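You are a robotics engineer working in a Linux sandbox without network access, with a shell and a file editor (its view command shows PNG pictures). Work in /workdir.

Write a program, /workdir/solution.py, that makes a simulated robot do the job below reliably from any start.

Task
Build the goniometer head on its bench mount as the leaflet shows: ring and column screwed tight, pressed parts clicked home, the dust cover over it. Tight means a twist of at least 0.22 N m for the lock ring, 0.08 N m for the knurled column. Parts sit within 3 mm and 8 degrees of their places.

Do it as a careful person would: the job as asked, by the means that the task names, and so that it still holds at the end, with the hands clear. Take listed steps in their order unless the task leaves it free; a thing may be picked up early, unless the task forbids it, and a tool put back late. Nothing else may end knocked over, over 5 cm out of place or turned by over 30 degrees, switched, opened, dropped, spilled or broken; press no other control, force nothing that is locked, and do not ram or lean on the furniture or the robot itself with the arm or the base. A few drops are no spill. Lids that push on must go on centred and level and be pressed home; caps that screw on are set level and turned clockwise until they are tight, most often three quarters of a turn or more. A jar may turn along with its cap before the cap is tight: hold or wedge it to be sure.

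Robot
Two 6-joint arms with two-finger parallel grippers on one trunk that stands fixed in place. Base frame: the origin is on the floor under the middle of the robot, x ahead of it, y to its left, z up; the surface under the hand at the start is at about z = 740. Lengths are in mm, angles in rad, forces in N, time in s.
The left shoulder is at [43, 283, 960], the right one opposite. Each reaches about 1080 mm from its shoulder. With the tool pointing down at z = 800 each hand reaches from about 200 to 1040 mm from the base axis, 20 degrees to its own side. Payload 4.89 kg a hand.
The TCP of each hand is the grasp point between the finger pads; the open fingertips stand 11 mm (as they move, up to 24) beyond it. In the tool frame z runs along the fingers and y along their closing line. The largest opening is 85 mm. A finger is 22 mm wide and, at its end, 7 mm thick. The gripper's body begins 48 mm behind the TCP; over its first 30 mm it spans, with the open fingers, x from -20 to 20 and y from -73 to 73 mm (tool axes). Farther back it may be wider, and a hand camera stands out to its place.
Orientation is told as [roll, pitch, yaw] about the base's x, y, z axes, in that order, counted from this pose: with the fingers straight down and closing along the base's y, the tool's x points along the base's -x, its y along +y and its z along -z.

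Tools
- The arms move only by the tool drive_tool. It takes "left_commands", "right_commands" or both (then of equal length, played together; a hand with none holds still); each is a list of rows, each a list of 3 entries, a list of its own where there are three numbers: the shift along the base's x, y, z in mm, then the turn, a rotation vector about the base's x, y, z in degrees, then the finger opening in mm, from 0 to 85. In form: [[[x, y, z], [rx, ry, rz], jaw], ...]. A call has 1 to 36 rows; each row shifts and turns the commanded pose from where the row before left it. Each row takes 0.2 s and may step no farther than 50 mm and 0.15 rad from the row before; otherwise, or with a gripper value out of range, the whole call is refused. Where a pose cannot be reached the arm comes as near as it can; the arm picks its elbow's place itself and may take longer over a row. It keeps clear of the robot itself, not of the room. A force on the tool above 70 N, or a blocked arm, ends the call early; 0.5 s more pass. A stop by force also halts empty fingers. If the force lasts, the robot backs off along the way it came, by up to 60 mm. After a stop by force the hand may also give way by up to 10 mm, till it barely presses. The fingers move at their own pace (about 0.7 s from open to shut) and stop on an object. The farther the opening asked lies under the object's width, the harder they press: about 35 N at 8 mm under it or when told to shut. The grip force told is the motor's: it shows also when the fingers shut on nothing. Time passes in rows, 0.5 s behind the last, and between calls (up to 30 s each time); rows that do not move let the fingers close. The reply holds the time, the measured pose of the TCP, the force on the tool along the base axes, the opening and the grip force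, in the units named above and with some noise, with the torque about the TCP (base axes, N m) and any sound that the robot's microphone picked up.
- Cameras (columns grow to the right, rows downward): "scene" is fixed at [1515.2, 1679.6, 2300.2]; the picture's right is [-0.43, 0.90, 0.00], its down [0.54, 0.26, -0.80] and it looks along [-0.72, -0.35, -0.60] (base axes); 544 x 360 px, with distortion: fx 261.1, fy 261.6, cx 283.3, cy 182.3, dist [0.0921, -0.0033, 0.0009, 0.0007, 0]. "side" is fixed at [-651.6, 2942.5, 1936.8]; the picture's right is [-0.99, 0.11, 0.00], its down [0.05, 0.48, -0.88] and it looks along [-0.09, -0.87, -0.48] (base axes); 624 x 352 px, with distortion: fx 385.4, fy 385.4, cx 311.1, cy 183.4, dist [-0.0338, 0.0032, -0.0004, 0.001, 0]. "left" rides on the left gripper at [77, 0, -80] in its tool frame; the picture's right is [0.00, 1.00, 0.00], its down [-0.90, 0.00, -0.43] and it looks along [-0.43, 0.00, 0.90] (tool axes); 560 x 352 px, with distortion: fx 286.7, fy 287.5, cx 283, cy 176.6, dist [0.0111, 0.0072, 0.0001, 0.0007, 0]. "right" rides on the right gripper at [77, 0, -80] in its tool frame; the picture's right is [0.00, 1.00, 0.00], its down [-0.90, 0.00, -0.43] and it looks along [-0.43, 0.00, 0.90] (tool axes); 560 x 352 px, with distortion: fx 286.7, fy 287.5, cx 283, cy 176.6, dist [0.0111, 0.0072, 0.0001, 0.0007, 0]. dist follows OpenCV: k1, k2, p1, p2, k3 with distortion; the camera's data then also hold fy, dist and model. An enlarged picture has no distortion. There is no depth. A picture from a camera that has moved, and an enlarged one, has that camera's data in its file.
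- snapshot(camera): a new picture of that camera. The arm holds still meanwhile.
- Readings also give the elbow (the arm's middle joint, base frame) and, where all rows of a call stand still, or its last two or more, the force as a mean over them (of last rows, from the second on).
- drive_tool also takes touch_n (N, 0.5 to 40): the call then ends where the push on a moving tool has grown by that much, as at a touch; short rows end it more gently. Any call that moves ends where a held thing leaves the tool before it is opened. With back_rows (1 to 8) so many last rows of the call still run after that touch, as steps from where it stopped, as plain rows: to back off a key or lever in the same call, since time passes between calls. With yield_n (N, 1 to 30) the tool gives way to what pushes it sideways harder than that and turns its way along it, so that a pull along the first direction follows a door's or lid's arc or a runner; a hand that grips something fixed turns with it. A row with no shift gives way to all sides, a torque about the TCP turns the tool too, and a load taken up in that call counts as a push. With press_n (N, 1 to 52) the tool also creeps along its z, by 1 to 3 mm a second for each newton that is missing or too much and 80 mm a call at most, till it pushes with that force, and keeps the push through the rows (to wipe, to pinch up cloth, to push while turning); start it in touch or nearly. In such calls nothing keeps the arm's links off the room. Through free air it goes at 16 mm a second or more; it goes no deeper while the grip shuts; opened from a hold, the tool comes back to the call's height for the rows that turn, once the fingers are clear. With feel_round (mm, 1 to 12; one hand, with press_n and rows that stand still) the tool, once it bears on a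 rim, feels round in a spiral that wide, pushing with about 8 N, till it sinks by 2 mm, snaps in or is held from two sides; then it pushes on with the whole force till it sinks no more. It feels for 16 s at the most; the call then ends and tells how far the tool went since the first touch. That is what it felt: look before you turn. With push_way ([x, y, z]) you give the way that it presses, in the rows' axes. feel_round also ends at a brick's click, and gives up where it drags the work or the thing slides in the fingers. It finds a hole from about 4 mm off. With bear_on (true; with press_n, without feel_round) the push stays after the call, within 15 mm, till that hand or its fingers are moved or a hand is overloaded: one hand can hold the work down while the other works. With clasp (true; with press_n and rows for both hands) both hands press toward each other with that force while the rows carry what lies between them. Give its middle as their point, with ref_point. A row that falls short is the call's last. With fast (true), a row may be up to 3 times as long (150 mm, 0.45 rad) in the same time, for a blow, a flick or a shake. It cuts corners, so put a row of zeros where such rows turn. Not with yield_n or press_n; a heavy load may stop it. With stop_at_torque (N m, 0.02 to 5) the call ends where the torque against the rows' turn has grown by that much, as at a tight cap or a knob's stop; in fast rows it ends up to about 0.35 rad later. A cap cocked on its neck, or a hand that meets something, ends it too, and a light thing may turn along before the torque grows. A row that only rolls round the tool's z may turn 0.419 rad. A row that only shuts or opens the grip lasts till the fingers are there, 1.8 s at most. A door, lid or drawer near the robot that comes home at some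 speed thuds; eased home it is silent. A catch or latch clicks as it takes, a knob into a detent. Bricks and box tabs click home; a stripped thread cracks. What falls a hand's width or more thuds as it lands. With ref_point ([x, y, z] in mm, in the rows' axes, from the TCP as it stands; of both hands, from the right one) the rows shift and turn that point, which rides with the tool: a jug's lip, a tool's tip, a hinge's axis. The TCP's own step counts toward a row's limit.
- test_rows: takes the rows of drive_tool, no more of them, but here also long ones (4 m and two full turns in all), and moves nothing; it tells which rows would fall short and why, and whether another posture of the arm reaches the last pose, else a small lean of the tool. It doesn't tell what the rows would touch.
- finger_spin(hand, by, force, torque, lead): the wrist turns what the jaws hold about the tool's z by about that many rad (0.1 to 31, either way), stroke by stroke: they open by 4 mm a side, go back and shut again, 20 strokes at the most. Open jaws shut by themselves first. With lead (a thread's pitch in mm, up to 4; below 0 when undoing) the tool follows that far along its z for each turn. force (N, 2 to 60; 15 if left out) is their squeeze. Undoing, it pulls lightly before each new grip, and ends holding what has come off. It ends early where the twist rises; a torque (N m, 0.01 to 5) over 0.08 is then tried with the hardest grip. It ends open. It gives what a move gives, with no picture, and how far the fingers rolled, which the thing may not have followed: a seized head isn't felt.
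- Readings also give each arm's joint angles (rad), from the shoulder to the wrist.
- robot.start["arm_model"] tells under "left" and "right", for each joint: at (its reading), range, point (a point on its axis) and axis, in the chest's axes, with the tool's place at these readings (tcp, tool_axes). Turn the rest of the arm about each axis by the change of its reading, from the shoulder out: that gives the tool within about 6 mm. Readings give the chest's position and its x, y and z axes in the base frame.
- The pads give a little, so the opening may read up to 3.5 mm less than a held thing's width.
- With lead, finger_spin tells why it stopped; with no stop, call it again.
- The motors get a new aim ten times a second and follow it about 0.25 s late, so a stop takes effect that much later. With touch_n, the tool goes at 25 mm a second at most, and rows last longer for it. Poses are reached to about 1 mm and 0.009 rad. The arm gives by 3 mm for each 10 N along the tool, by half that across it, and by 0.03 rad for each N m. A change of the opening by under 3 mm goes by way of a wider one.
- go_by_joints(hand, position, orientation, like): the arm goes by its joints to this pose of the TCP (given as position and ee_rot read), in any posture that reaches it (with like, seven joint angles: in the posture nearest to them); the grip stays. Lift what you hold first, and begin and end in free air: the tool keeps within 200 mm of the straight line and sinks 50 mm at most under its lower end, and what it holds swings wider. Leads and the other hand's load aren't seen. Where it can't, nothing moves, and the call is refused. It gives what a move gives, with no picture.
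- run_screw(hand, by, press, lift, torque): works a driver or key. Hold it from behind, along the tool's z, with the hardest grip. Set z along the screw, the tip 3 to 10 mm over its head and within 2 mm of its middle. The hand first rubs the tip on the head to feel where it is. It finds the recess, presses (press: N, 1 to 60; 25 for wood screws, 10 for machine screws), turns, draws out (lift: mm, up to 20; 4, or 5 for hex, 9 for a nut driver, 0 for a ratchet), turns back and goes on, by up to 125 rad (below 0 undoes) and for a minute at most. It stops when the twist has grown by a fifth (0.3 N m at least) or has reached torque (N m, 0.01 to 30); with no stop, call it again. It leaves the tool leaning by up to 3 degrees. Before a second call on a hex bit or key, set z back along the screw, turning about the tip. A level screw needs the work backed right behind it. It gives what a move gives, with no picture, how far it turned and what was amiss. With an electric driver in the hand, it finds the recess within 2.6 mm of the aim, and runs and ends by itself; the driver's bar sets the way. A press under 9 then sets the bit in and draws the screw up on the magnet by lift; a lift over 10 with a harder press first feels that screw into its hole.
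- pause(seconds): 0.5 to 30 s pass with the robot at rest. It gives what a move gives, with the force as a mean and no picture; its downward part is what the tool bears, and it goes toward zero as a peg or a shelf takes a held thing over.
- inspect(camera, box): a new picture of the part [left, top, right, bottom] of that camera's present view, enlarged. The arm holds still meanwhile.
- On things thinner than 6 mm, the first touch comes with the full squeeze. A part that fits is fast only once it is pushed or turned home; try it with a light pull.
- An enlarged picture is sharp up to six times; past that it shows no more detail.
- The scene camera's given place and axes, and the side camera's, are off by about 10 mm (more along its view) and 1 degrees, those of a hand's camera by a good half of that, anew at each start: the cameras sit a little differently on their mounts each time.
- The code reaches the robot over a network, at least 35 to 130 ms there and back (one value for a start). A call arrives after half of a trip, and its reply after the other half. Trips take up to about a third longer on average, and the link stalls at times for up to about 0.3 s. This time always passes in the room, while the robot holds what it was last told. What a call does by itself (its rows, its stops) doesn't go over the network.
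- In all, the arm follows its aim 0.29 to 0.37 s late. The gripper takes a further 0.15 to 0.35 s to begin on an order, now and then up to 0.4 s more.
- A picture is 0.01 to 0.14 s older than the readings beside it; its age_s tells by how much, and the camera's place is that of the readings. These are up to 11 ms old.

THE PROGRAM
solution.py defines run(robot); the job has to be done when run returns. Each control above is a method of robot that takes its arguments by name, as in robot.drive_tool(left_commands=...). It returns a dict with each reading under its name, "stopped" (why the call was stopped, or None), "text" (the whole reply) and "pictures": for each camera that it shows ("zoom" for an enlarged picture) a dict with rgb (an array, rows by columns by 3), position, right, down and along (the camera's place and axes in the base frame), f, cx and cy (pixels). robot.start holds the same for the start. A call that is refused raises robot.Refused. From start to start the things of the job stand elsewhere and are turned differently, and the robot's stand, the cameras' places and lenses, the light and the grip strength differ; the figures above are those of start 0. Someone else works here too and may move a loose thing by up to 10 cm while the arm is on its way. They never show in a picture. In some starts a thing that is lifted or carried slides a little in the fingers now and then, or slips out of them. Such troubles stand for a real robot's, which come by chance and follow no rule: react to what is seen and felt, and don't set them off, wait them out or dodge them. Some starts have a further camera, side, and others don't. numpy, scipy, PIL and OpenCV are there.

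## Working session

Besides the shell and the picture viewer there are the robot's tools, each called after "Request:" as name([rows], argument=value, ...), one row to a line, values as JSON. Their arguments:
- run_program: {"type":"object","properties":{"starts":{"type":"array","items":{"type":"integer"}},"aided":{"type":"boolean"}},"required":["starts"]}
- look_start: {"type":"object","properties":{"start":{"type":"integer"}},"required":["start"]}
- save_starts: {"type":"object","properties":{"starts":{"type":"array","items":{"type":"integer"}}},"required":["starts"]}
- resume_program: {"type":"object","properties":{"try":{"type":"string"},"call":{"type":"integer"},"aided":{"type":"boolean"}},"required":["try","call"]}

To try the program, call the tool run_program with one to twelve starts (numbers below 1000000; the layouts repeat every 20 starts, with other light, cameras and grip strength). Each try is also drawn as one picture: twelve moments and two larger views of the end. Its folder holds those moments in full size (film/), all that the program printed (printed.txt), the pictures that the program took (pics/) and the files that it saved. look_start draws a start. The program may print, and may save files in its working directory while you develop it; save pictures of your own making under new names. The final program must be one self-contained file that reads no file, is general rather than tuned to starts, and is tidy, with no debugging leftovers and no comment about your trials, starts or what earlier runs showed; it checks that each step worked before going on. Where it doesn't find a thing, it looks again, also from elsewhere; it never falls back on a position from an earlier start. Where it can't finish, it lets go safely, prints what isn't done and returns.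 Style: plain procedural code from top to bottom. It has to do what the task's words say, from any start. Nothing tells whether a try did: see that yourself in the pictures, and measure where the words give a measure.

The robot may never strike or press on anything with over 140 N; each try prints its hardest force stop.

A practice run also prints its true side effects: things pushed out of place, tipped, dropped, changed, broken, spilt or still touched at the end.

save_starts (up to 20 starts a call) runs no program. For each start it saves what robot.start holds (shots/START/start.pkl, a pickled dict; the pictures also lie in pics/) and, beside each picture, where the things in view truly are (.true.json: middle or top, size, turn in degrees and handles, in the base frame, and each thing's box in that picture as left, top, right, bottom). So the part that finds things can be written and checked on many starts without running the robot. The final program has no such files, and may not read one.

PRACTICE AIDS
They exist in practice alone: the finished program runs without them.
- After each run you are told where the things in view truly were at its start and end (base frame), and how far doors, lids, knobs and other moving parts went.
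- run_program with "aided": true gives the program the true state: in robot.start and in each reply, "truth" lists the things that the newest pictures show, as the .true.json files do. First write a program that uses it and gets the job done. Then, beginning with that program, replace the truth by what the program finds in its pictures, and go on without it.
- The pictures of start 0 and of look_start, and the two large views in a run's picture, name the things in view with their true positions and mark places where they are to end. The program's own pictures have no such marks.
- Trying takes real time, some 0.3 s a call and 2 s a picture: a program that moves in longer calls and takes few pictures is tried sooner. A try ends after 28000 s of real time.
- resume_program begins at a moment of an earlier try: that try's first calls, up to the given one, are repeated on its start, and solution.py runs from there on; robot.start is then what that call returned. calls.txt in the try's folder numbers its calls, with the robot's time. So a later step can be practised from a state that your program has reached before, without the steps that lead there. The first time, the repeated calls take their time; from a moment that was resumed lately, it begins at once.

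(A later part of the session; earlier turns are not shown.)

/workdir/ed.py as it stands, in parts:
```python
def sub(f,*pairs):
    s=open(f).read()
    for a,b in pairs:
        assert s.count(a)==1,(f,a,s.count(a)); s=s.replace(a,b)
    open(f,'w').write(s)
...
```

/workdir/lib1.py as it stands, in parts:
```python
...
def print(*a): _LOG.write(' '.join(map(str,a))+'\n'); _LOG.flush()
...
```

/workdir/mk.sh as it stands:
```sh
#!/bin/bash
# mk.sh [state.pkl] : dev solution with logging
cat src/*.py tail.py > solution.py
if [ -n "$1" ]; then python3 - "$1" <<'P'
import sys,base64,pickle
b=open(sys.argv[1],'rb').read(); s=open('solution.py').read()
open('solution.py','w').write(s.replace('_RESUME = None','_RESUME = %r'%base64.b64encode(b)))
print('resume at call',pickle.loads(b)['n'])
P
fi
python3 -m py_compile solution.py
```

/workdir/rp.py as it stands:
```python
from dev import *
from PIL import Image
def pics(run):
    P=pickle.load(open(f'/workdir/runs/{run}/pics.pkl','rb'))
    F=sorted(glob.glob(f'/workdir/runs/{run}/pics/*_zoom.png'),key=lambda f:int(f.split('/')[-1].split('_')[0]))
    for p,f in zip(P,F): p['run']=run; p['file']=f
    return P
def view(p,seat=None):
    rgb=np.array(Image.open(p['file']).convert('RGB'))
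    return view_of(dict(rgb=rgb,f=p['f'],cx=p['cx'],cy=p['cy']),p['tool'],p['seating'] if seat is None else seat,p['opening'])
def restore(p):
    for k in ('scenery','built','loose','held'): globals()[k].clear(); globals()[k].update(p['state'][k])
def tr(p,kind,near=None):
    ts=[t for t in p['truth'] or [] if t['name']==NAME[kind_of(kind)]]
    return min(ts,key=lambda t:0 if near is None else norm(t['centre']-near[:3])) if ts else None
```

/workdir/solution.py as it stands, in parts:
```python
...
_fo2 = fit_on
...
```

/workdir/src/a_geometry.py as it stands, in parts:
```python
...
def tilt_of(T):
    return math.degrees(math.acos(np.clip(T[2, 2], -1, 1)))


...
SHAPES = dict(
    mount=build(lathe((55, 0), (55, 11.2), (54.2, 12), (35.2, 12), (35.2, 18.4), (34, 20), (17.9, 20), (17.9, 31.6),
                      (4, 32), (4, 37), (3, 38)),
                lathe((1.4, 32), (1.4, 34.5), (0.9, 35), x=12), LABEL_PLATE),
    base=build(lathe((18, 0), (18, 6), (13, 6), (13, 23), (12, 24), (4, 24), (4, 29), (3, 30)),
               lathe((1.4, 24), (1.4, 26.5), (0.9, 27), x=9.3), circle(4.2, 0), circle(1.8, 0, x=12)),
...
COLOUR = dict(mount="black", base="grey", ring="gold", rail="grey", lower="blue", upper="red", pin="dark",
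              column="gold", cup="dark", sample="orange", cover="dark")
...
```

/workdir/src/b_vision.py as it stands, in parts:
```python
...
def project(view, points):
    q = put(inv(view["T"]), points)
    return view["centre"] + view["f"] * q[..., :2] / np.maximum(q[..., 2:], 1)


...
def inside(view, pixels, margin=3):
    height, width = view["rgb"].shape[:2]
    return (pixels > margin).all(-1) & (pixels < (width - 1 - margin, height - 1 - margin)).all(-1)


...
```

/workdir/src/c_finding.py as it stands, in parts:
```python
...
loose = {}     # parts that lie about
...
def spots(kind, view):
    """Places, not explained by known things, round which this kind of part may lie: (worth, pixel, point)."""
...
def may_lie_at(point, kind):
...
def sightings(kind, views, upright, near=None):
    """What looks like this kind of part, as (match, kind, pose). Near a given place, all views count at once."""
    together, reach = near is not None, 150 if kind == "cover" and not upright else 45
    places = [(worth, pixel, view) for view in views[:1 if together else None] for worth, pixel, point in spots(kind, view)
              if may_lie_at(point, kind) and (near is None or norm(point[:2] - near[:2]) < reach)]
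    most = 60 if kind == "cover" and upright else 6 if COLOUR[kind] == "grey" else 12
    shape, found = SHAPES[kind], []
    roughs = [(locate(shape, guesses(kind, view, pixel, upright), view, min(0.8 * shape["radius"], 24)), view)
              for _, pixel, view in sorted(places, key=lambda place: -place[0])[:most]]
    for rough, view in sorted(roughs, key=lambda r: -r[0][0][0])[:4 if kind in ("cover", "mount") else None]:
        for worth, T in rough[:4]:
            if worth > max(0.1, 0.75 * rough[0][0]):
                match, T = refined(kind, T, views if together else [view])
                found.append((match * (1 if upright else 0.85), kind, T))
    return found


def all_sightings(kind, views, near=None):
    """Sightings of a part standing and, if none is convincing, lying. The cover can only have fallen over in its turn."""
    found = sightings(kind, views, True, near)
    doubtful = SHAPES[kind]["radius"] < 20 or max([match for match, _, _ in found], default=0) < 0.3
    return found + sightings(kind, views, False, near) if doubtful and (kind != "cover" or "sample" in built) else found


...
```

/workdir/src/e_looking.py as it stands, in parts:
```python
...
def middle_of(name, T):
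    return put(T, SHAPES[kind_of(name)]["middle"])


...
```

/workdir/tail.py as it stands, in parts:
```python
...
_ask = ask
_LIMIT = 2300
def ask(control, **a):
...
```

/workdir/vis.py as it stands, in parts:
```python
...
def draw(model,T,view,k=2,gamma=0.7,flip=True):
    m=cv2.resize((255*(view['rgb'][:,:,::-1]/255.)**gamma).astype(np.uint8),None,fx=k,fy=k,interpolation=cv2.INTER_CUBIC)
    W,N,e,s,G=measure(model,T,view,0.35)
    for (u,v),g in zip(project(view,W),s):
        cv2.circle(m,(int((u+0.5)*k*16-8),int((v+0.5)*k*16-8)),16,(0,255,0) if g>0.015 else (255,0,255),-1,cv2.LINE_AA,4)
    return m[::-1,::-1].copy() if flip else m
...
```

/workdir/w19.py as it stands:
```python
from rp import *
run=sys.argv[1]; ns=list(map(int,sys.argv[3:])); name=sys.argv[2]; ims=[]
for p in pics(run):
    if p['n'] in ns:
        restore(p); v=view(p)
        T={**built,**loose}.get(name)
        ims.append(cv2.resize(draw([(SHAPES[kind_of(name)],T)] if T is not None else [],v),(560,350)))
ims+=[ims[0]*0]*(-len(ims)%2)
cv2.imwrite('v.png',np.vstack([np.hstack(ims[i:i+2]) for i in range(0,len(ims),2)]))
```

```bash
cd /workdir; export OMP_NUM_THREADS=1 OPENBLAS_NUM_THREADS=1; python3 w19.py 028_start329 cover 74 79 86 91; cp v.png v1.png; python3 w19.py 028_start334 cover 111 116;  cp v.png v2.png; python3 w19.py 028_start322 cover 87 92; python3 -c "
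import cv2,numpy as np
cv2.imwrite('v.png',np.vstack([cv2.imread(f) for f in ('v1.png','v2.png','v.png')]))"; for r in 329 334 322; do echo == $r; grep -n -A900 TOPPLE runs/028_start$r/log.txt | grep -v '#[0-9]* ' | cut -c1-130 | head -20; done
```

```text
== 329
77:TOPPLE (np.float64(197.5572130839735), 400, -30, 90)
82-@fit_on cover t121 call 66
83- @survey 
157- =survey lower [775.7 144.3 748.0] y-50.1 t0.0  | upper [582.0 326.8 748.0] y125.7 t0.0  | column [620.1 -283.7 748.0] y-0.7 t
158- @survey 
231- =survey lower [775.7 143.6 748.0] y-49.9 t0.0  | upper [581.5 327.0 748.0] y35.1 t0.0  | ring [705.6 287.8 748.0] y7.0 t0.0  
232- @survey 
305- =survey lower [775.7 144.4 748.0] y-49.7 t0.0  | upper [582.0 326.8 748.0] y125.3 t0.0  | column [620.0 -283.7 748.0] y-1.2 t
306-!fit_on LookupError('cover')
307-@back_off 
308-=back_off None cpu0
311-END t312 calls 285
== 334
104:TOPPLE (np.float64(109.71044593771987), 400, -150, 90)
109-@fit_on cover t151 call 91
110- @survey 
184- =survey lower [751.6 231.4 747.4] y-157.6 t17.0  | upper [604.1 14.4 748.0] y94.7 t0.0  | ring [528.1 101.9 748.0] y-0.6 t0.0
185- @survey 
234- =survey lower [751.2 231.2 747.4] y-157.6 t17.0  | upper [603.4 13.7 748.0] y4.9 t0.0  | ring [527.7 101.3 748.0] y-21.7 t0.0
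235- @identify cover [1060.7 329.0 762.9] y100.3 t82.1
237- !identify Setback('there is no place to look from')
238- @back_off 
239- =back_off None cpu0
240- @survey 
313- =survey lower [751.7 231.7 747.2] y-157.6 t17.7  | upper [604.0 14.4 748.0] y94.8 t0.0  | ring [527.6 102.0 748.0] y-2.8 t0.0
314- @survey 
387- =survey lower [751.1 231.6 747.9] y-157.4 t18.3  | upper [603.8 14.2 748.0] y5.0 t0.0  | ring [527.9 102.0 748.0] y-22.5 t0.0
388- @survey 
461- =survey lower [751.7 231.7 746.7] y-157.7 t16.5  | upper [604.3 13.7 748.0] y95.4 t0.0  | ring [527.7 102.4 748.0] y1.7 t0.0 
462-!fit_on LookupError('cover')
463-@back_off 
464-=back_off None cpu0
467-END t447 calls 431
== 322
78:TOPPLE (np.float64(96.15973995401336), 400, -210, 270)
83-@fit_on cover t117 call 67
84- @survey 
110- =survey cover [998.2 -508.6 776.2] y74.7 t89.8  | lower [619.0 126.2 748.0] y-0.2 t0.0  | upper [567.8 61.7 748.0] y140.4 t0.
111- @identify cover [998.2 -508.6 776.2] y74.7 t89.8
113- !identify Setback('there is no place to look from')
114- @back_off 
115- =back_off None cpu0
116- @survey 
189- =survey lower [619.1 127.2 748.0] y-0.1 t0.0  | upper [568.2 62.0 748.0] y140.1 t0.0  | column [754.2 -370.3 740.0] y-4.9 t0.
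190- @survey 
215- =survey cover [786.4 -250.4 793.4] y90.6 t96.6  | lower [619.0 127.3 748.0] y-0.0 t0.0  | upper [567.3 62.1 748.0] y50.4 t0.0
216- @identify cover [786.4 -250.4 793.4] y90.6 t96.6
222- =identify None cpu1
223- @survey 
248- =survey cover [996.4 -508.3 777.3] y74.7 t89.8  | lower [619.4 126.3 748.0] y-0.3 t0.0  | upper [568.0 61.9 748.0] y140.3 t0.
249- @identify cover [996.4 -508.3 777.3] y74.7 t89.8
251- !identify Setback('there is no place to look from')
252- @back_off 
253- =back_off None cpu0
```

View /workdir/v.png

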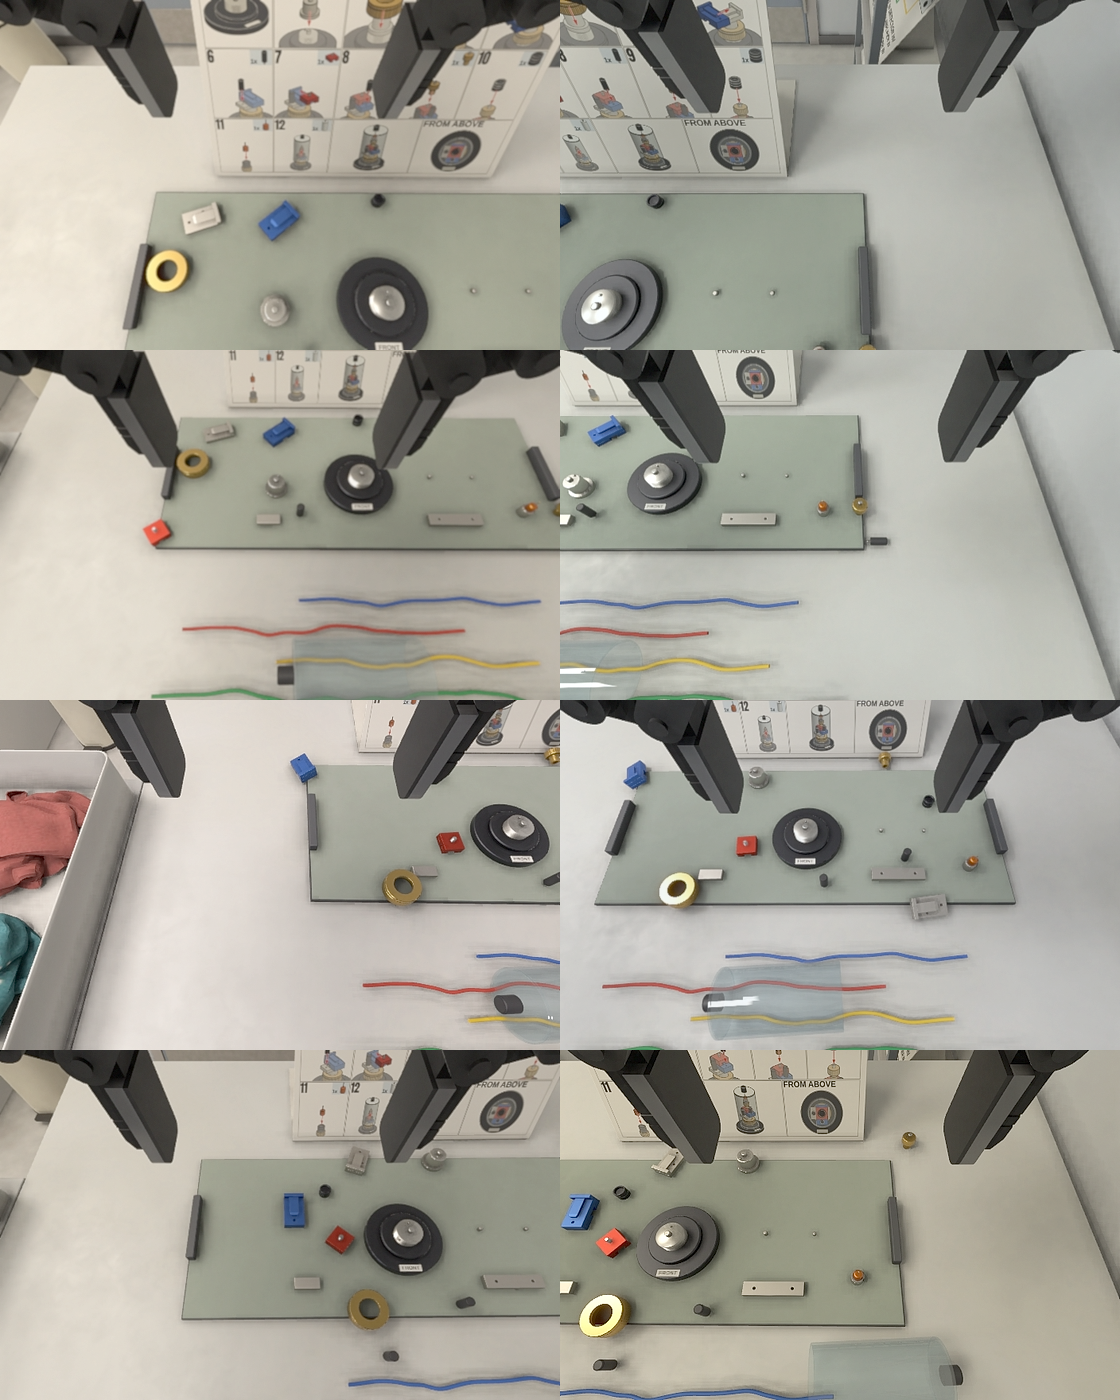

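```bash
cd /workdir; export OMP_NUM_THREADS=1 OPENBLAS_NUM_THREADS=1; sed -n 130,199p src/b_vision.py; sed -n 1,28p src/c_finding.py; cat > w22.py <<'E'
from rp import *
ims=[]
for run in ('028_start334','028_start329','028_start322'):
  for p in pics(run):
    if p['by'][-2:]!=['survey','photograph_table'] or p['f']>400: continue
    restore(p); v=view(p); t=tr(p,'cover')
    if not t: continue
    c=np.array(t['centre']); u=project(v,c)
    if not inside(v,u,28): continue
    sp=[(round(float(w),2),px.round(),may_lie_at(pt,'cover')) for w,px,pt in spots('cover',v) if norm(px-u)<110]
    f=sightings('cover',[v],False); f.sort(key=lambda f:-f[0])
    print(run,p['n'],c,u.round(),sp,[(round(float(m),2),(middle_of('cover',T)-c).round()) for m,_,T in f[:2]])
    near=[x for x in f if norm(middle_of('cover',x[2])-c)<60]
    if near and len(ims)<6: ims.append(draw([(SHAPES['cover'],near[0][2])],v))
ims+=[ims[0]*0]*(-len(ims)%2)
cv2.imwrite('v.png',np.vstack([np.hstack(ims[i:i+2]) for i in range(0,len(ims),2)]))
E
timeout 500 python3 w22.py | cut -c1-260
```

```text
    """The edge points that the pictures bear out, less a toll for each one that they don't."""
    _, _, errors, strengths = map(np.concatenate, zip(*[measure(shape, T, view, 0.5) for view in views]))
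    return (strengths * np.exp(-0.5 * (errors / 0.25) ** 2) - 0.35).sum()


def edge_maps(view, zoom):
    """Edge strength (per cent) for 12 directions, on a copy of the picture scaled by zoom."""
    if zoom not in view:
        gx, gy = gradients(dict(rgb=cv2.resize(view["rgb"], None, fx=zoom, fy=zoom, interpolation=cv2.INTER_AREA)))
        xx, xy, yy = (np.einsum("ijk,ijk->ij", a, b) for a, b in ((gx, gx), (gx, gy), (gy, gy)))
        maps = []
        for c, s, _ in ring_of(24)[:12].astype(np.float32):
            across = c * c * xx + 2 * c * s * xy + s * s * yy
            edge = np.maximum(np.sqrt(across.clip(0)) - 1.5 * np.sqrt((xx + yy - across).clip(0)) - 0.004, 0)
            edge *= 100 / (edge + 0.03)
            maps.append(np.round(cv2.GaussianBlur(edge, (0, 0), 0.8) - 0.7 * cv2.GaussianBlur(edge, (0, 0), 5)).astype(np.int8))
        view[zoom] = np.pad(maps, ((0, 0), (PAD, PAD), (PAD, PAD)))
    return view[zoom]


def locate(shape, poses, view, radius, grain=0.6):
    """Slides each pose sideways to where its edges match best. Returns (match, pose), best first."""
    depth = put(inv(view["T"]) @ poses[0], shape["middle"])[2]
    zoom = min(1.0, 1.5 ** round(math.log(max(depth, 60) / view["f"] / grain, 1.5)))
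    maps = edge_maps(view, zoom)
    r = min(int(radius * view["f"] * zoom / max(depth, 60)) + 1, PAD // 2)
    found = []
    for T in poses:
        points, normals = visible_edges(shape, T, view, 400)
        across = normals @ view["T"][:3, :3]
        bins = np.round(np.arctan2(across[:, 1], across[:, 0]) * 12 / np.pi).astype(int) % 12
        pixels = np.round((project(view, points) + 0.5) * zoom - 0.5).astype(int) + PAD
        total = np.zeros((2 * r + 1, 2 * r + 1), np.int32)
        for (u, v), k in zip(pixels.tolist(), bins):
            if r <= u < maps.shape[2] - r and r <= v < maps.shape[1] - r:
                total += maps[k, v - r:v + r + 1, u - r:u + r + 1]
        v, u = np.unravel_index(total.argmax(), total.shape)
        middle = put(T, shape["middle"])
        there = on_plane(view, project(view, middle) + np.array([u - r, v - r]) / zoom, middle[2])
        found.append((total[v, u] / 100 / max(len(points), 30), frame(*(there - middle)) @ T))
    return sorted(found, key=lambda f: -f[0])


def calibrate(views, mount):
    """How a hand's camera sits on its gripper, from views of the mount. Also gives the mount's pose."""
    shape, offset, own = SHAPES["mount"], np.eye(4), []
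    for view in views:
        sight = put(mount, shape["middle"]) - view["T"][:3, 3]
        depths = [frame(*(sight * k / norm(sight))) @ mount for k in range(-24, 25, 4)]
        tries = [fit(shape, T, [view], (20, 20, 20, 0.002, 0.002, 0.1)) for _, T in locate(shape, depths, view, 22)[:2]]
        own.append(max(tries, key=lambda f: f[1])[0])
    for scale in (30, 3, 1.5, 0.8, 0.5, 0.4, 0.4):
        rows = []
        for view, T in zip(views, own):
            T = T if scale > 1 else mount
            points, normals, errors, strengths = measure(shape, T, view, min(scale, 0.8))
            shared = put(mount @ inv(T), points)
            R, eye = view["T"][:3, :3], view["T"][:3, 3]
            rows.append(np.c_[-normals @ R, -np.cross(shared - eye, normals) @ R, normals[:, :2],
                              np.cross(shared - mount[:3, 3], normals)[:, 2],
                              errors + ((points - shared) * normals).sum(1), strengths])
        rows = np.vstack(rows)
        x, match = robust_step(rows[:, :9], rows[:, 9], rows[:, 10], scale, (5, 5, 5, 0.01, 0.01, 0.01, 50, 50, 0.5),
                               np.r_[offset[:3, 3], rotation_of(offset), 0, 0, 0])
        change = frame(*x[:3]) @ turned(x[3:6])
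        own = [view["T"] @ change @ inv(view["T"]) @ T for view, T in zip(views, own)]
        for view in views:
            view["T"] = view["T"] @ change
        offset, mount = offset @ change, frame(*x[6:8]) @ mount @ frame(yaw=math.degrees(x[8]))
    return offset, mount, float(match.mean())


# ---------------------------------------------------------------- what is where

scenery = {}   # board, leaflet
built = {}     # the mount and what is fitted to it
loose = {}     # parts that lie about
RESTING = (20, 20, 0.005, 5e-4, 5e-4, 1)   # a fit's slack for a part that can only shift and turn on its support


def kind_of(name):
    return name.rstrip("12")


def ground(points):
    """Height of the table, the board and its fittings, or the mount, under these points."""
    heights = np.full(len(points), TABLE_Z)
    if "board" in scenery:
        local = put(inv(scenery["board"]), points)[:, :2]
        x, y = local.T
        for low, high in SHAPES["board"]["bounds"]:
            heights[(x > low[0]) & (x < high[0]) & (y > low[1]) & (y < high[1])] = BOARD_Z + high[2]
        distance = norm(points[:, :2] - built["mount"][:2, 3], axis=1)
        heights[distance < 55] = BOARD_Z + 12
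        heights[distance < 35] = BOARD_Z + 20
    return heights


028_start334 62 [ 786. -343.  826.] [201. 160.] [(0.33, array([252.,  70.]), np.True_), (0.26, array([282., 177.]), np.True_), (0.54, array([187., 199.]), np.True_)] [(0.18, array([ 48., 332., -48.])), (0.15, array([ 234., -123.,  -44.]))]
028_start334 74 [ 786. -343.  826.] [221. 306.] [(0.22, array([259., 228.]), np.True_), (0.29, array([288., 294.]), np.True_)] [(0.06, array([-159.,  273.,  -32.])), (0.04, array([112., 246., -47.]))]
028_start334 116 [382. -54. 779.] [345.  51.] [(0.19, array([406.,  53.]), np.True_)] [(0.42, array([ 1., -9., -1.])), (0.31, array([ 2., -8., -1.]))]
028_start334 135 [382. -54. 779.] [174. 100.] [(0.35, array([230.,  97.]), np.True_)] [(0.22, array([ 0., -8.,  7.])), (0.18, array([ 2., -9.,  3.]))]
028_start334 140 [382. -54. 779.] [498. 103.] [(0.18, array([550., 100.]), np.True_), (0.21, array([535., 190.]), np.True_)] [(0.1, array([257., -36.,  11.])), (0.1, array([257., -37.,  11.]))]
028_start334 164 [382. -54. 779.] [295. 101.] [(0.25, array([355.,  98.]), np.True_)] [(0.25, array([ 1., -8., -4.])), (0.25, array([ 1., -8., -4.]))]
028_start334 183 [382. -54. 779.] [60. 65.] [(0.48, array([118.,  61.]), np.True_)] [(0.13, array([  0., -10.,   3.])), (0.1, array([  2., -10.,   3.]))]
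028_start334 188 [382. -54. 779.] [401.  65.] [] [(0.07, array([245., -13.,  12.])), (0.07, array([245., -13.,  13.]))]
028_start334 237 [382. -54. 779.] [345.  49.] [(0.19, array([405.,  51.]), np.True_)] [(0.44, array([ 0., -9., -1.])), (0.34, array([ 1., -9., -0.]))]
028_start334 256 [382. -54. 779.] [174. 101.] [(0.34, array([231.,  98.]), np.True_)] [(0.24, array([  1., -10.,  -2.])), (0.18, array([  3., -10.,  -2.]))]
028_start334 261 [382. -54. 779.] [497. 101.] [(0.17, array([548.,  97.]), np.True_), (0.27, array([534., 190.]), np.True_)] [(0.09, array([254., -42.,  14.])), (0.08, array([ 196., -409.,   -0.]))]
028_start334 285 [382. -54. 779.] [294. 101.] [(0.25, array([353.,  97.]), np.True_)] [(0.24, array([ 1., -8., -3.])), (0.23, array([ 1., -8., -3.]))]
028_start334 304 [382. -54. 779.] [58. 66.] [(0.47, array([116.,  63.]), np.True_)] [(0.13, array([  1., -10.,   2.])), (0.1, array([ 3., -9.,  4.]))]
028_start334 309 [382. -54. 779.] [400.  67.] [(0.24, array([459.,  67.]), np.True_)] [(0.23, array([ 1., -8., -2.])), (0.17, array([ 2., -8., -2.]))]
028_start334 357 [382. -54. 779.] [342.  49.] [(0.17, array([403.,  51.]), np.True_)] [(0.44, array([ 1., -9., -1.])), (0.32, array([ 2., -8., -2.]))]
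028_start334 376 [382. -54. 779.] [175. 101.] [(0.33, array([232.,  97.]), np.True_)] [(0.22, array([ 1., -8.,  2.])), (0.18, array([ 3., -9., -2.]))]
028_start334 381 [382. -54. 779.] [500.  98.] [(0.19, array([556.,  95.]), np.True_), (0.28, array([537., 187.]), np.True_)] [(0.11, array([117.,  -2.,   7.])), (0.06, array([ 152., -254.,    4.]))]
028_start334 405 [382. -54. 779.] [293. 101.] [(0.24, array([353.,  97.]), np.True_)] [(0.23, array([ 1., -8., -3.])), (0.23, array([ 1., -8., -3.]))]
028_start334 424 [382. -54. 779.] [59. 61.] [(0.47, array([117.,  57.]), np.True_)] [(0.13, array([  0., -10.,   0.])), (0.1, array([ 3., -9.,  4.]))]
028_start334 429 [382. -54. 779.] [399.  70.] [] [(0.07, array([238.,  -6.,  11.])), (0.06, array([212., -60.,  17.]))]
028_start329 110 [398.  69. 779.] [112.  59.] [(0.43, array([170.,  57.]), np.True_)] [(0.23, array([ 0., -9.,  4.])), (0.23, array([  0., -10.,   0.]))]
028_start329 115 [398.  69. 779.] [456.  57.] [] [(0.18, array([235., -48.,  10.])), (0.17, array([339.,   0.,   9.]))]
028_start329 134 [398.  69. 779.] [282. 111.] [(0.24, array([339., 109.]), np.True_)] [(0.24, array([ 1., -9., -4.])), (0.06, array([279., -61.,  14.]))]
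028_start329 158 [398.  69. 779.] [ 79. 108.] [(0.4, array([133., 107.]), np.True_)] [(0.12, array([ 6., -4.,  9.])), (0.11, array([  3., -16., -10.]))]
028_start329 163 [398.  69. 779.] [397. 110.] [] [(0.07, array([243., 120.,   7.])), (0.03, array([275.,   6.,  14.]))]
028_start329 182 [398.  69. 779.] [175.  76.] [(0.32, array([232.,  75.]), np.True_)] [(0.23, array([  1., -10.,  -1.])), (0.09, array([285., -47.,  15.]))]
028_start329 187 [398.  69. 779.] [513.  76.] [] [(0.03, array([292., -45.,   9.])), (0.02, array([360., -10.,   9.]))]
028_start329 230 [398.  69. 779.] [113.  58.] [(0.42, array([171.,  57.]), np.True_)] [(0.25, array([  0., -11.,  -2.])), (0.12, array([ 6., -7., -0.]))]
028_start329 235 [398.  69. 779.] [455.  56.] [] [(0.16, array([339.,   0.,   9.])), (0.15, array([234., -49.,  12.]))]
028_start329 254 [398.  69. 779.] [282. 110.] [(0.24, array([340., 109.]), np.True_)] [(0.27, array([ 1., -9., -4.])), (0.06, array([279., -61.,  14.]))]
028_start329 278 [398.  69. 779.] [ 77. 110.] [(0.38, array([131., 109.]), np.True_)] [(0.11, array([  6., -10.,  -6.])), (0.09, array([  3., -18., -10.]))]
028_start329 283 [398.  69. 779.] [395. 109.] [] [(0.06, array([245., 123.,   5.])), (0.03, array([305., -92.,  14.]))]
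028_start322 117 [ 404. -306.  779.] [131.  54.] [] [(0.09, array([371., 287.,   6.])), (0.07, array([372., 288.,   5.]))]
028_start322 141 [ 404. -306.  779.] [304. 107.] [(0.3, array([245., 109.]), np.True_)] [(0.4, array([-0.,  9., -0.])), (0.13, array([266., 278.,   8.]))]
028_start322 165 [ 404. -306.  779.] [ 93. 107.] [(0.47, array([115., 214.]), np.True_)] [(0.21, array([377., 140.,   3.])), (0.15, array([337., 115.,   1.]))]
028_start322 189 [ 404. -306.  779.] [193.  79.] [] [(0.08, array([ 98., 274.,  19.])), (0.06, array([175., 286.,   7.]))]
028_start322 243 [ 404. -306.  779.] [129.  56.] [] [(0.11, array([371., 286.,   7.])), (0.05, array([377., 146.,   5.]))]
028_start322 267 [ 404. -306.  779.] [300. 111.] [(0.3, array([241., 113.]), np.True_), (0.4, array([276., 218.]), np.True_)] [(0.4, array([-1.,  9., -0.])), (0.13, array([261., 275.,  10.]))]
028_start322 291 [ 404. -306.  779.] [ 89. 102.] [] [(0.04, array([381., 191.,   1.])), (0.04, array([433.,  51.,   2.]))]
028_start322 320 [ 404. -306.  779.] [198.  72.] [] [(0.08, array([380., 180.,   0.])), (0.08, array([380., 180.,   1.]))]
028_start322 378 [ 404. -306.  779.] [299. 108.] [(0.3, array([240., 110.]), np.True_)] [(0.4, array([ 0.,  8., -0.])), (0.12, array([261., 274.,   9.]))]
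028_start322 402 [ 404. -306.  779.] [ 92. 106.] [(0.48, array([113., 214.]), np.True_)] [(0.13, array([335., 115.,   4.])), (0.08, array([308., 399.,   7.]))]
028_start322 426 [ 404. -306.  779.] [194.  74.] [] [(0.1, array([375., 139.,   3.])), (0.07, array([172., 287.,  14.]))]
028_start322 479 [ 404. -306.  779.] [304. 108.] [(0.3, array([246., 111.]), np.True_)] [(0.4, array([-0.,  9., -0.])), (0.12, array([262., 275.,   9.]))]
028_start322 503 [ 404. -306.  779.] [ 92. 109.] [(0.47, array([114., 215.]), np.True_)] [(0.17, array([380., 139.,   0.])), (0.14, array([341., 113.,  -1.]))]
028_start322 527 [ 404. -306.  779.] [194.  75.] [] [(0.12, array([173., 286.,  16.])), (0.11, array([178., 284.,  13.]))]
```

```bash
cd /workdir; export OMP_NUM_THREADS=1 OPENBLAS_NUM_THREADS=1; cat ed.py; python3 - <<'E'
exec(open('/workdir/ed.py').read())
sub(C,("""    together, reach = near is not None, 150 if kind == "cover" and not upright else 45
    places = [(worth, pixel, view) for view in views[:1 if together else None] for worth, pixel, point in spots(kind, view)
              if may_lie_at(point, kind) and (near is None or norm(point[:2] - near[:2]) < reach)]
    most = 60 if kind == "cover" and upright else 6 if COLOUR[kind] == "grey" else 12
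""","""    together = near is not None
    like, reach = ("cup", 130) if kind == "cover" and not upright else (kind, 45)   # a fallen cover's knob looks like the cup
    places = [(worth, pixel, view) for view in views[:1 if together else None] for worth, pixel, point in spots(like, view)
              if may_lie_at(point, like) and (near is None or norm(point[:2] - near[:2]) < reach)]
    most = 60 if like == "cover" else 6 if COLOUR[kind] == "grey" else 12
"""))
E
cat > w22.py <<'E'
from rp import *
run=sys.argv[1]; P=[p for p in pics(run) if p['by'][-2:]==['survey','photograph_table'] and p['f']<400 and 'sample' in p['state']['built']]
for i in range(0,min(len(P),24),4):
    ps=P[i:i+4]; restore(ps[-1]); loose.pop('cover',0); vs=[view(p) for p in ps]; ts=[tr(p,'cover') for p in ps if tr(p,'cover')]
    if not ts: continue
    c=np.array(ts[0]['centre']); t0=time.time()
    for n in list(loose):
        if norm(loose[n][:2,3]-c[:2])<100: del loose[n]
    f=all_sightings('cover',vs); f.sort(key=lambda f:-f[0])
    good=[round(float(m),2) for m,_,T in f if norm(middle_of('cover',T)-c)<25][:1]; bad=[(round(float(m),2),middle_of('cover',T).round(),round(tilt_of(T))) for m,_,T in f if norm(middle_of('cover',T)-c)>25][:1]
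    print(run,ps[0]['n'],c,good,bad,round(time.time()-t0))
E
for r in 334 329 322; do timeout 500 python3 w22.py 028_start$r > o$r.txt & done; wait; cat o334.txt o329.txt o322.txt; nproc
```

```text
def sub(f,*pairs):
    s=open(f).read()
    for a,b in pairs:
        assert s.count(a)==1,(f,a,s.count(a)); s=s.replace(a,b)
    open(f,'w').write(s)
def block(f,start,end,new):
    s=open(f).read(); a=s.index(start); b=s.index(end,a) if end else len(s)
    open(f,'w').write(s[:a]+new+s[b:])
A,B,C,D,E,F,G=['/workdir/src/%s.py'%n for n in 'a_geometry b_vision c_finding d_motion e_looking f_handling g_assembly'.split()]
028_start334 99 [382. -54. 779.] [0.07] [(0.03, array([544.,  32., 807.]), 4)] 5
028_start334 123 [382. -54. 779.] [0.22] [(0.03, array([623.,  82., 791.]), 92)] 4
028_start334 147 [382. -54. 779.] [0.25] [(0.01, array([526., -73., 807.]), 5)] 5
028_start334 171 [382. -54. 779.] [0.13] [(0.07, array([752., 470., 779.]), 88)] 4
028_start334 195 [382. -54. 779.] [0.02] [(0.09, array([ 793., -242.,  816.]), 12)] 4
028_start334 220 [382. -54. 779.] [0.44] [(0.03, array([547.,  32., 805.]), 4)] 2
028_start329 74 [398.  69. 779.] [0.03] [(0.07, array([405., 219., 780.]), 91)] 4
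028_start329 98 [398.  69. 779.] [0.23] [(0.08, array([665., -14., 824.]), 10)] 5
028_start329 122 [398.  69. 779.] [0.24] [(0.02, array([543.,  35., 818.]), 8)] 3
028_start329 146 [398.  69. 779.] [0.12] [(0.09, array([558., 126., 817.]), 5)] 4
028_start329 170 [398.  69. 779.] [0.23] [(0.16, array([ 865., -138.,  817.]), 6)] 3
028_start329 194 [398.  69. 779.] [0.07] [(0.07, array([ 891., -135.,  817.]), 7)] 3
028_start322 75 [ 404. -306.  779.] [0.25] [(0.12, array([ 998., -251.,  783.]), 87)] 3
028_start322 100 [ 404. -306.  779.] [] [(0.06, array([632., 130., 788.]), 83)] 3
028_start322 124 [ 404. -306.  779.] [0.4] [(0.02, array([477.,   6., 817.]), 9)] 3
028_start322 148 [ 404. -306.  779.] [] [(0.05, array([360., 556., 790.]), 78)] 5
028_start322 172 [ 404. -306.  779.] [] [(0.13, array([534., -24., 787.]), 97)] 4
028_start322 201 [ 404. -306.  779.] [0.26] [(0.1, array([ 997., -253.,  788.]), 84)] 4
1
```

```bash
cd /workdir; export OMP_NUM_THREADS=1 OPENBLAS_NUM_THREADS=1; python3 - <<'E'
s=open('hc.txt').read()
s=s.replace("range(400, 760, 30)","range(500, 780, 30)").replace("line[:, 0].min() < 380","line[:, 0].min() < 490").replace("    return _fo2(name)","    globals()['ORDER'] = ('cover',)\n    return _fo2(name)")
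open('hc.txt','w').write(s)
E
./mk.sh; cat hc.txt >> solution.py; sed -i 's/^_LIMIT = 2300/_LIMIT = 620/' solution.py; python3 -m py_compile solution.py; rm -rf runs/028_*/pics
```

```text
(no output)
```

Request:
run_program(starts=[322,329,334,326], aided=true)

```text
start 322: the program ran to its end; ended at 234 s after 184 calls; force stops 0; side effects: none; picture: runs/029_start322/film.png
truly, at the start (base frame, mm): head base middle [708.0, -108.0, 763.0], turned 56.0 degrees; lower slide middle [615.0, 127.0, 757.0], turned -90.0 degrees; upper slide middle [568.0, 62.0, 758.0], turned -40.0 degrees; dust cover middle [663.0, -249.0, 828.0], turned -105.0 degrees; lock ring middle [469.0, 36.0, 756.0], turned 0.0 degrees; rail plate middle [711.0, 18.0, 755.0], turned 159.0 degrees; stop pin middle [475.0, -88.0, 763.0], turned 144.0 degrees; knurled column middle [754.0, -370.0, 755.0], turned 166.0 degrees; pin cup middle [650.0, 77.0, 755.0], turned 1.0 degrees; bench mount middle [570.0, -30.0, 767.0], turned -90.0 degrees; goniometer head board middle [590.0, -30.0, 752.0], turned -90.0 degrees; goniometer head leaflet middle [857.0, -86.0, 873.0], turned -90.0 degrees
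truly, at the end (base frame, mm): head base middle [708.0, -108.0, 763.0], turned 56.0 degrees; lower slide middle [615.0, 127.0, 757.0], turned -90.0 degrees; upper slide middle [568.0, 62.0, 758.0], turned -40.0 degrees; orange sample pin middle [520.0, -280.0, 771.0], turned -90.0 degrees; dust cover middle [571.0, -31.0, 840.0], turned -158.0 degrees; lock ring middle [469.0, 36.0, 756.0], turned 0.0 degrees; rail plate middle [711.0, 18.0, 755.0], turned 159.0 degrees; stop pin middle [475.0, -88.0, 763.0], turned 144.0 degrees; knurled column middle [754.0, -370.0, 755.0], turned 166.0 degrees; pin cup middle [650.0, 77.0, 755.0], turned 1.0 degrees; bench mount middle [570.0, -30.0, 767.0], turned -90.0 degrees; goniometer head board middle [590.0, -30.0, 752.0], turned -90.0 degrees; goniometer head leaflet middle [857.0, -86.0, 873.0], turned -90.0 degrees; laundry basket middle [435.0, 725.0, 785.0], turned 0.0 degrees; teal t-shirt middle [329.0, 722.0, 764.0]; red t-shirt middle [541.0, 728.0, 764.0]
The head is built and covered.

start 329: the program ran to its end; ended at 231 s after 160 calls; force stops 0; side effects: none; picture: runs/029_start329/film.png
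truly, at the start (base frame, mm): head base middle [662.0, 151.0, 763.0], turned -112.0 degrees; lower slide middle [773.0, 147.0, 757.0], turned -140.0 degrees; upper slide middle [582.0, 327.0, 758.0], turned 125.0 degrees; orange sample pin middle [620.0, -230.0, 771.0], turned -90.0 degrees; dust cover middle [854.0, -281.0, 824.0], turned 57.0 degrees; lock ring middle [706.0, 288.0, 756.0], turned -33.0 degrees; rail plate middle [777.0, 255.0, 755.0], turned -71.0 degrees; stop pin middle [614.0, 115.0, 763.0], turned 52.0 degrees; stop pin middle [573.0, -308.0, 746.0], turned 180.0 degrees; knurled column middle [620.0, -284.0, 763.0], turned -28.0 degrees; pin cup middle [804.0, 5.0, 755.0], turned 131.0 degrees; bench mount middle [670.0, 20.0, 767.0], turned -90.0 degrees; goniometer head board middle [690.0, 20.0, 752.0], turned -90.0 degrees
truly, at the end (base frame, mm): head base middle [662.0, 151.0, 763.0], turned -112.0 degrees; lower slide middle [773.0, 147.0, 757.0], turned -140.0 degrees; upper slide middle [582.0, 327.0, 758.0], turned 125.0 degrees; orange sample pin middle [620.0, -230.0, 771.0], turned -90.0 degrees; dust cover middle [670.0, 19.0, 840.0], turned -17.0 degrees; lock ring middle [706.0, 288.0, 756.0], turned -33.0 degrees; rail plate middle [777.0, 255.0, 755.0], turned -71.0 degrees; stop pin middle [614.0, 115.0, 763.0], turned 52.0 degrees; stop pin middle [573.0, -308.0, 746.0], turned 180.0 degrees; knurled column middle [620.0, -284.0, 763.0], turned -28.0 degrees; pin cup middle [804.0, 5.0, 755.0], turned 131.0 degrees; bench mount middle [670.0, 20.0, 767.0], turned -90.0 degrees; goniometer head board middle [690.0, 20.0, 752.0], turned -90.0 degrees; goniometer head leaflet middle [943.0, 34.0, 873.0], turned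 -90.0 degrees
The head is built and covered.

start 334: the program ran to its end; ended at 153 s after 99 calls; force stops 0; side effects: none; picture: runs/029_start334/film.png
truly, at the start (base frame, mm): head base middle [742.0, 12.0, 763.0], turned 6.0 degrees; lower slide middle [755.0, 236.0, 756.0], turned 113.0 degrees; upper slide middle [604.0, 14.0, 758.0], turned 95.0 degrees; orange sample pin middle [570.0, -330.0, 771.0], turned -90.0 degrees; dust cover middle [786.0, -343.0, 826.0], turned 179.0 degrees; lock ring middle [528.0, 102.0, 756.0], turned -1.0 degrees; rail plate middle [504.0, -260.0, 753.0], turned 97.0 degrees; stop pin middle [581.0, -232.0, 763.0], turned 126.0 degrees; stop pin middle [539.0, -109.0, 763.0], turned -117.0 degrees; knurled column middle [792.0, -217.0, 751.0], turned 95.0 degrees; pin cup middle [690.0, -283.0, 755.0], turned 65.0 degrees; bench mount middle [620.0, -80.0, 767.0], turned -90.0 degrees; goniometer head board middle [640.0, -80.0, 752.0], turned -90.0 degrees; goniometer head leaflet middle [900.0, -80.0, 873.0], turned -90.0 degrees
truly, at the end (base frame, mm): head base middle [742.0, 12.0, 763.0], turned 6.0 degrees; lower slide middle [755.0, 236.0, 756.0], turned 113.0 degrees; upper slide middle [604.0, 14.0, 758.0], turned 95.0 degrees; dust cover middle [787.0, -342.0, 826.0], turned 178.0 degrees; lock ring middle [528.0, 102.0, 756.0], turned -1.0 degrees; rail plate middle [504.0, -260.0, 753.0], turned 97.0 degrees; stop pin middle [539.0, -109.0, 763.0], turned -117.0 degrees; knurled column middle [792.0, -217.0, 751.0], turned 95.0 degrees; pin cup middle [690.0, -283.0, 755.0], turned 65.0 degrees; goniometer head leaflet middle [900.0, -80.0, 873.0], turned -90.0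 degrees; teal t-shirt middle [379.0, 672.0, 764.0]; laundry basket middle [485.0, 675.0, 785.0], turned 0.0 degrees; red t-shirt middle [591.0, 678.0, 764.0]; goniometer head board middle [640.0, -80.0, 752.0], turned -90.0 degrees; bench mount middle [620.0, -80.0, 767.0], turned -90.0 degrees
Stopped: Setback('the arm was stopped on its way')
Not done: base, ring, rail, lower, pin1, upper, pin2, column, cup, cover

start 326: the program ran to its end; ended at 108 s after 69 calls; force stops 0; side effects: gh cover is still touched; picture: runs/029_start326/film.png
truly, at the start (base frame, mm): head base middle [769.0, 219.0, 763.0], turned -116.0 degrees; lower slide middle [565.0, 156.0, 757.0], turned 90.0 degrees; upper slide middle [495.0, 119.0, 755.0], turned 130.0 degrees; orange sample pin middle [570.0, -280.0, 771.0], turned -90.0 degrees; dust cover middle [732.0, -189.0, 828.0], turned 168.0 degrees; lock ring middle [610.0, 73.0, 756.0], turned 74.0 degrees; rail plate middle [498.0, 223.0, 753.0], turned -139.0 degrees; stop pin middle [495.0, -227.0, 746.0], turned 90.0 degrees; stop pin middle [790.0, -82.0, 746.0], turned 90.0 degrees; knurled column middle [525.0, 6.0, 763.0], turned -161.0 degrees; pin cup middle [670.0, -362.0, 747.0], turned -102.0 degrees; bench mount middle [620.0, -30.0, 767.0], turned -90.0 degrees; goniometer head board middle [640.0, -30.0, 752.0], turned -90.0 degrees; goniometer head leaflet middle [906.0, -57.0, 873.0], turned -92.0 degrees
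truly, at the end (base frame, mm): head base middle [769.0, 219.0, 763.0], turned -116.0 degrees; lower slide middle [565.0, 156.0, 757.0], turned 90.0 degrees; upper slide middle [495.0, 119.0, 755.0], turned 130.0 degrees; dust cover middle [847.0, -360.0, 944.0], turned 160.0 degrees; lock ring middle [610.0, 73.0, 756.0], turned 74.0 degrees; rail plate middle [498.0, 223.0, 753.0], turned -139.0 degrees; stop pin middle [790.0, -82.0, 746.0], turned 90.0 degrees; knurled column middle [525.0, 6.0, 763.0], turned -161.0 degrees; pin cup middle [670.0, -362.0, 747.0], turned -102.0 degrees; goniometer head leaflet middle [906.0, -57.0, 873.0], turned -92.0 degrees; teal t-shirt middle [379.0, 722.0, 764.0]; laundry basket middle [485.0, 725.0, 785.0], turned 0.0 degrees
Stopped: Setback('the arm was stopped on its way')
Not done: base, ring, rail, lower, pin1, upper, pin2, column, cup, cover
```

```bash
cd /workdir; for r in 322 329; do echo == $r; grep -A900 TOPPLE runs/029_start$r/log.txt | grep -v '#[0-9]* ' | grep '=\|!\|TOPP'| cut -c1-150 | head -30; done; for r in 334 326; do echo == $r; grep -A900 TOPPLE runs/029_start$r/log.txt | cut -c1-260 | head -22; done
```

```text
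== 322
TOPPLE (np.float64(43.94873998893185), 620, -120, 300)
 =survey sample [515.5 -278.5 772.1] y-18.8 t136.4  | lower [619.1 127.1 748.0] y-0.1 t0.0  | upper [567.8 62.5 748.0] y50.4 t0.0  | column [754.0 -37
 =identify cover [645.7 -150.0 785.3] y-67.0 t89.9 ERR[0.9 0.0 -1.5] dyaw-9.0 tilt90/90 cpu1
  =plan right w78+7 tip[6.9 3.1 123.1] yaw-54/-75 lean33/59 cpu0
  =pick True held [110.8 0.2 69.2] [0.1 -0.5 -0.2] ERR[0.5 1.0 -0.8] dyaw-9.0 tilt90/90 cpu0
  =put_down None cpu0
 =set_aside True cpu1
 =identify cover [658.9 -236.5 748.3] y-0.0 t0.3 ERR[0.5 0.4 0.3] dyaw68.0 tilt0/0 cpu1
 =plan right w20+12 tip[0.0 0.0 146.0] yaw-1/-1 lean0/0 cpu0
 =pick True held [0.1 -0.2 170.0] [0.1 0.3 0.0] ERR[-0.1 0.9 -0.1] dyaw67.9 tilt0/0 cpu0
  =has_slid False held [-0.2 -0.1 170.2] [0.1 0.2 0.0] ERR[-0.4 0.5 -0.4] dyaw67.9 tilt0/0 cpu0
  =measure_head mount [570.0 -30.0 748.0] y-0.2 t0.0 ERR[0.0 -0.0 0.0] dyaw-0.2 tilt0/0 | sample [570.0 -30.0 758.0] y-0.2 t0.0  cpu0
  =has_slid False held [0.4 -0.7 169.9] [0.3 0.4 -0.0] ERR[-0.4 0.1 -0.1] dyaw67.8 tilt1/1 cpu0
 =insert True cpu0
  =measure_head mount [569.7 -30.0 748.0] y-0.1 t0.0 ERR[-0.3 -0.0 0.0] dyaw-0.1 tilt0/0 | sample [569.7 -30.0 758.0] y-0.1 t0.0  cpu0
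 =where_on_head [0.2 -0.4 -0.0] truth: ERR[-1.3 1.0 0.0] dyaw67.9 tilt0/0 cpu0
=fit_on True cpu10
== 329
TOPPLE (np.float64(97.66257168783554), 500, -60, 90)
 =survey sample [620.2 -229.5 760.0] y-0.7 t0.0  | lower [775.5 143.4 748.0] y-50.0 t0.0  | upper [581.8 326.2 748.0] y34.9 t0.0  | ring [705.7 287.3 
 =identify cover [498.8 -39.2 778.7] y89.0 t90.0 ERR[0.1 -0.3 -0.2] dyaw-3.0 tilt90/90 cpu0
  =plan right w78+7 tip[7.1 0.4 121.2] yaw91/0 lean44/45 cpu0
  =pick True held [90.6 -0.7 93.8] [0.2 -0.6 -0.2] ERR[0.4 0.4 0.7] dyaw-2.7 tilt90/90 cpu0
  =put_down None cpu0
 =set_aside True cpu1
 =identify cover [463.9 -80.2 739.7] y0.1 t1.6 ERR[1.6 0.0 -0.3] dyaw-72.9 tilt2/0 cpu1
 =plan right w20+12 tip[0.0 0.0 146.0] yaw-5/-5 lean1/0 cpu0
 =pick True held [0.1 -0.1 170.9] [0.1 -0.1 0.0] ERR[0.0 0.1 -0.5] dyaw-72.7 tilt0/0 cpu0
  =has_slid False held [0.6 -0.3 171.2] [0.3 0.2 -0.0] ERR[0.2 -0.3 -1.3] dyaw-73.2 tilt0/0 cpu0
  =measure_head mount [670.0 19.8 748.0] y-0.1 t0.0 ERR[-0.0 -0.2 0.0] dyaw-0.1 tilt0/0 | sample [670.0 19.8 758.0] y-0.1 t0.0 ERR[50.0 249.8 -2.5] dy
  =has_slid False held [0.7 -1.0 170.8] [0.5 0.2 -0.0] ERR[-0.2 0.4 -0.4] dyaw-73.2 tilt0/0 cpu0
 =insert True cpu0
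  =measure_head mount [670.0 19.9 748.0] y-0.1 t0.0 ERR[-0.0 -0.1 0.0] dyaw-0.1 tilt0/0 | sample [670.0 19.9 758.0] y-0.1 t0.0 ERR[50.0 249.9 -2.5] dy
 =where_on_head [-0.3 -0.7 -0.2] truth: ERR[-0.0 0.9 0.0] dyaw-73.1 tilt0/0 cpu0
=fit_on True cpu7
== 334
TOPPLE (np.float64(68.91276250665969), 770, -360, 0)
#88 t136 r23 d[65.4 -16.8 -23.3] r[-1 24 1] j0  > [868.3 -359.4 1005.8]  F[0.3 0.4 -1.2] Mz0.02 op20.1/21 right hand out of reach, approached as far as the arm can: row 14 (row 14: joint 3 at its end (1 is at the shoulder); short by 18.0 mm and 0.122 rad)
@back_off 
 #89 t138 r4 d[0.0 0.0 15.0] r[-0 -0 -0] j0  > [865.5 -358.1 1016.9]  F[0.0 0.1 -1.4] Mz0.00 op20.1/21 right hand out of reach, approached as far as the arm can: row 4 (row 4: joint 3 at its end (1 is at the shoulder); short by 5.0 mm and 0.0 rad)
 @put_down 
  #90 t140 r8 d[-60.6 15.4 -79.9] r[-0 -1 -1] j0  > [804.8 -342.3 937.6]  F[0.4 1.1 -1.9] Mz-0.06 op20.1/21 
  #91 t142 r3 d[0.0 0.0 -10.0] r[0 0 0] j0 touch_n=5 > [805.2 -342.4 927.7]  F[-0.9 0.5 -0.8] Mz0.03 op20.1/20 
  #92 t145 r15 d[0.0 0.0 -18.0] r[0 0 0] j0 touch_n=2.5 > [805.2 -342.3 914.8]  F[0.4 0.4 -0.5] Mz-0.04 op20.1/20 TOUCH
  #93 t146 r1 d[0.0 0.0 0.0] r[0 -0 -0] j27  > [805.2 -342.3 914.8]  F[-0.2 -0.8 0.9] Mz-0.02 op27.1/0 
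  #94 t147 r4 d[5.1 0.0 23.5] r[0 -0 -0] j27  > [809.7 -343.2 937.4]  F[0.2 -0.5 0.0] Mz-0.03 op27.1/0 
 =put_down None cpu0
 #95 t149 r1 d[0.0 0.0 0.0] r[-0 -0 -0] j35  > [809.7 -343.2 937.4]  F[0.3 0.5 -0.5] Mz0.02 op35.3/0 
 #96 t150 r4 d[5.1 0.0 23.5] r[-0 -0 -0] j35  > [814.8 -343.6 961.4]  F[0.1 -0.1 0.7] Mz-0.03 op35.3/0 
 #97 t151 r1 d[0.0 0.0 0.0] r[-0 -0 -0] j35  > [814.7 -343.7 962.2]  F[0.7 0.3 0.1] Mz-0.02 op35.3/0 
=back_off None cpu0
#98 t152 l1 d[0.0 0.0 0.0] r[0 0 0] j85  > [429.7 420.4 1061.0]  F[-0.2 -0.3 0.1] Mz-0.02 op85.1/0 
#99 t153 r2 d[0.0 0.0 78.3] r[-0 -0 -0] j35  > [814.7 -341.3 1039.6]  F[0.0 0.1 0.0] Mz-0.01 op35.3/0 
END t153 calls 99
== 326
TOPPLE (np.float64(82.39535305492952), 770, -360, 0)
#65 t103 r29 d[139.3 -170.9 -26.8] r[-0 36 -7] j0  > [870.9 -359.5 1006.3]  F[0.3 -1.0 -2.7] Mz0.01 op19.9/21 right hand out of reach, approached as far as the arm can: row 19 (row 19: joint 3 at its end (1 is at the shoulder); short by 3.0 mm and 0.035 rad)
@back_off 
 #66 t105 r4 d[0.0 0.0 15.0] r[0 -0 0] j0  > [868.2 -359.4 1016.6]  F[0.3 -1.0 -1.8] Mz0.00 op19.9/22 right hand out of reach, approached as far as the arm can: row 4 (row 4: joint 3 at its end (1 is at the shoulder); short by 5.0 mm and 0.0 rad)
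 @put_down 
  #67 t106 r22 d[-136.4 170.4 -76.3] r[1 -13 7] j0  > [866.6 -359.8 1025.5]  F[0.6 0.4 -0.6] Mz0.01 op19.9/22 right hand out of reach, approached as far as the arm can: row 1 (row 1: joint 3 at its end (1 is at the shoulder); short by 10.0 mm and 0.0 rad)
 !put_down Setback('the arm was stopped on its way')
=back_off None cpu0
#68 t107 l1 d[0.0 0.0 0.0] r[0 0 0] j85  > [431.0 418.5 1061.7]  F[-0.9 0.2 -0.8] Mz-0.03 op84.9/0 
#69 t108 r1 d[0.0 0.0 14.5] r[-0 -0 -0] j0  > [865.1 -360.1 1032.3]  F[0.6 0.3 -1.2] Mz0.00 op19.9/22 right hand out of reach, approached as far as the arm can: row 1 (row 1: joint 3 at its end (1 is at the shoulder); short by 9.0 mm and 0.0 rad)
END t108 calls 69
```

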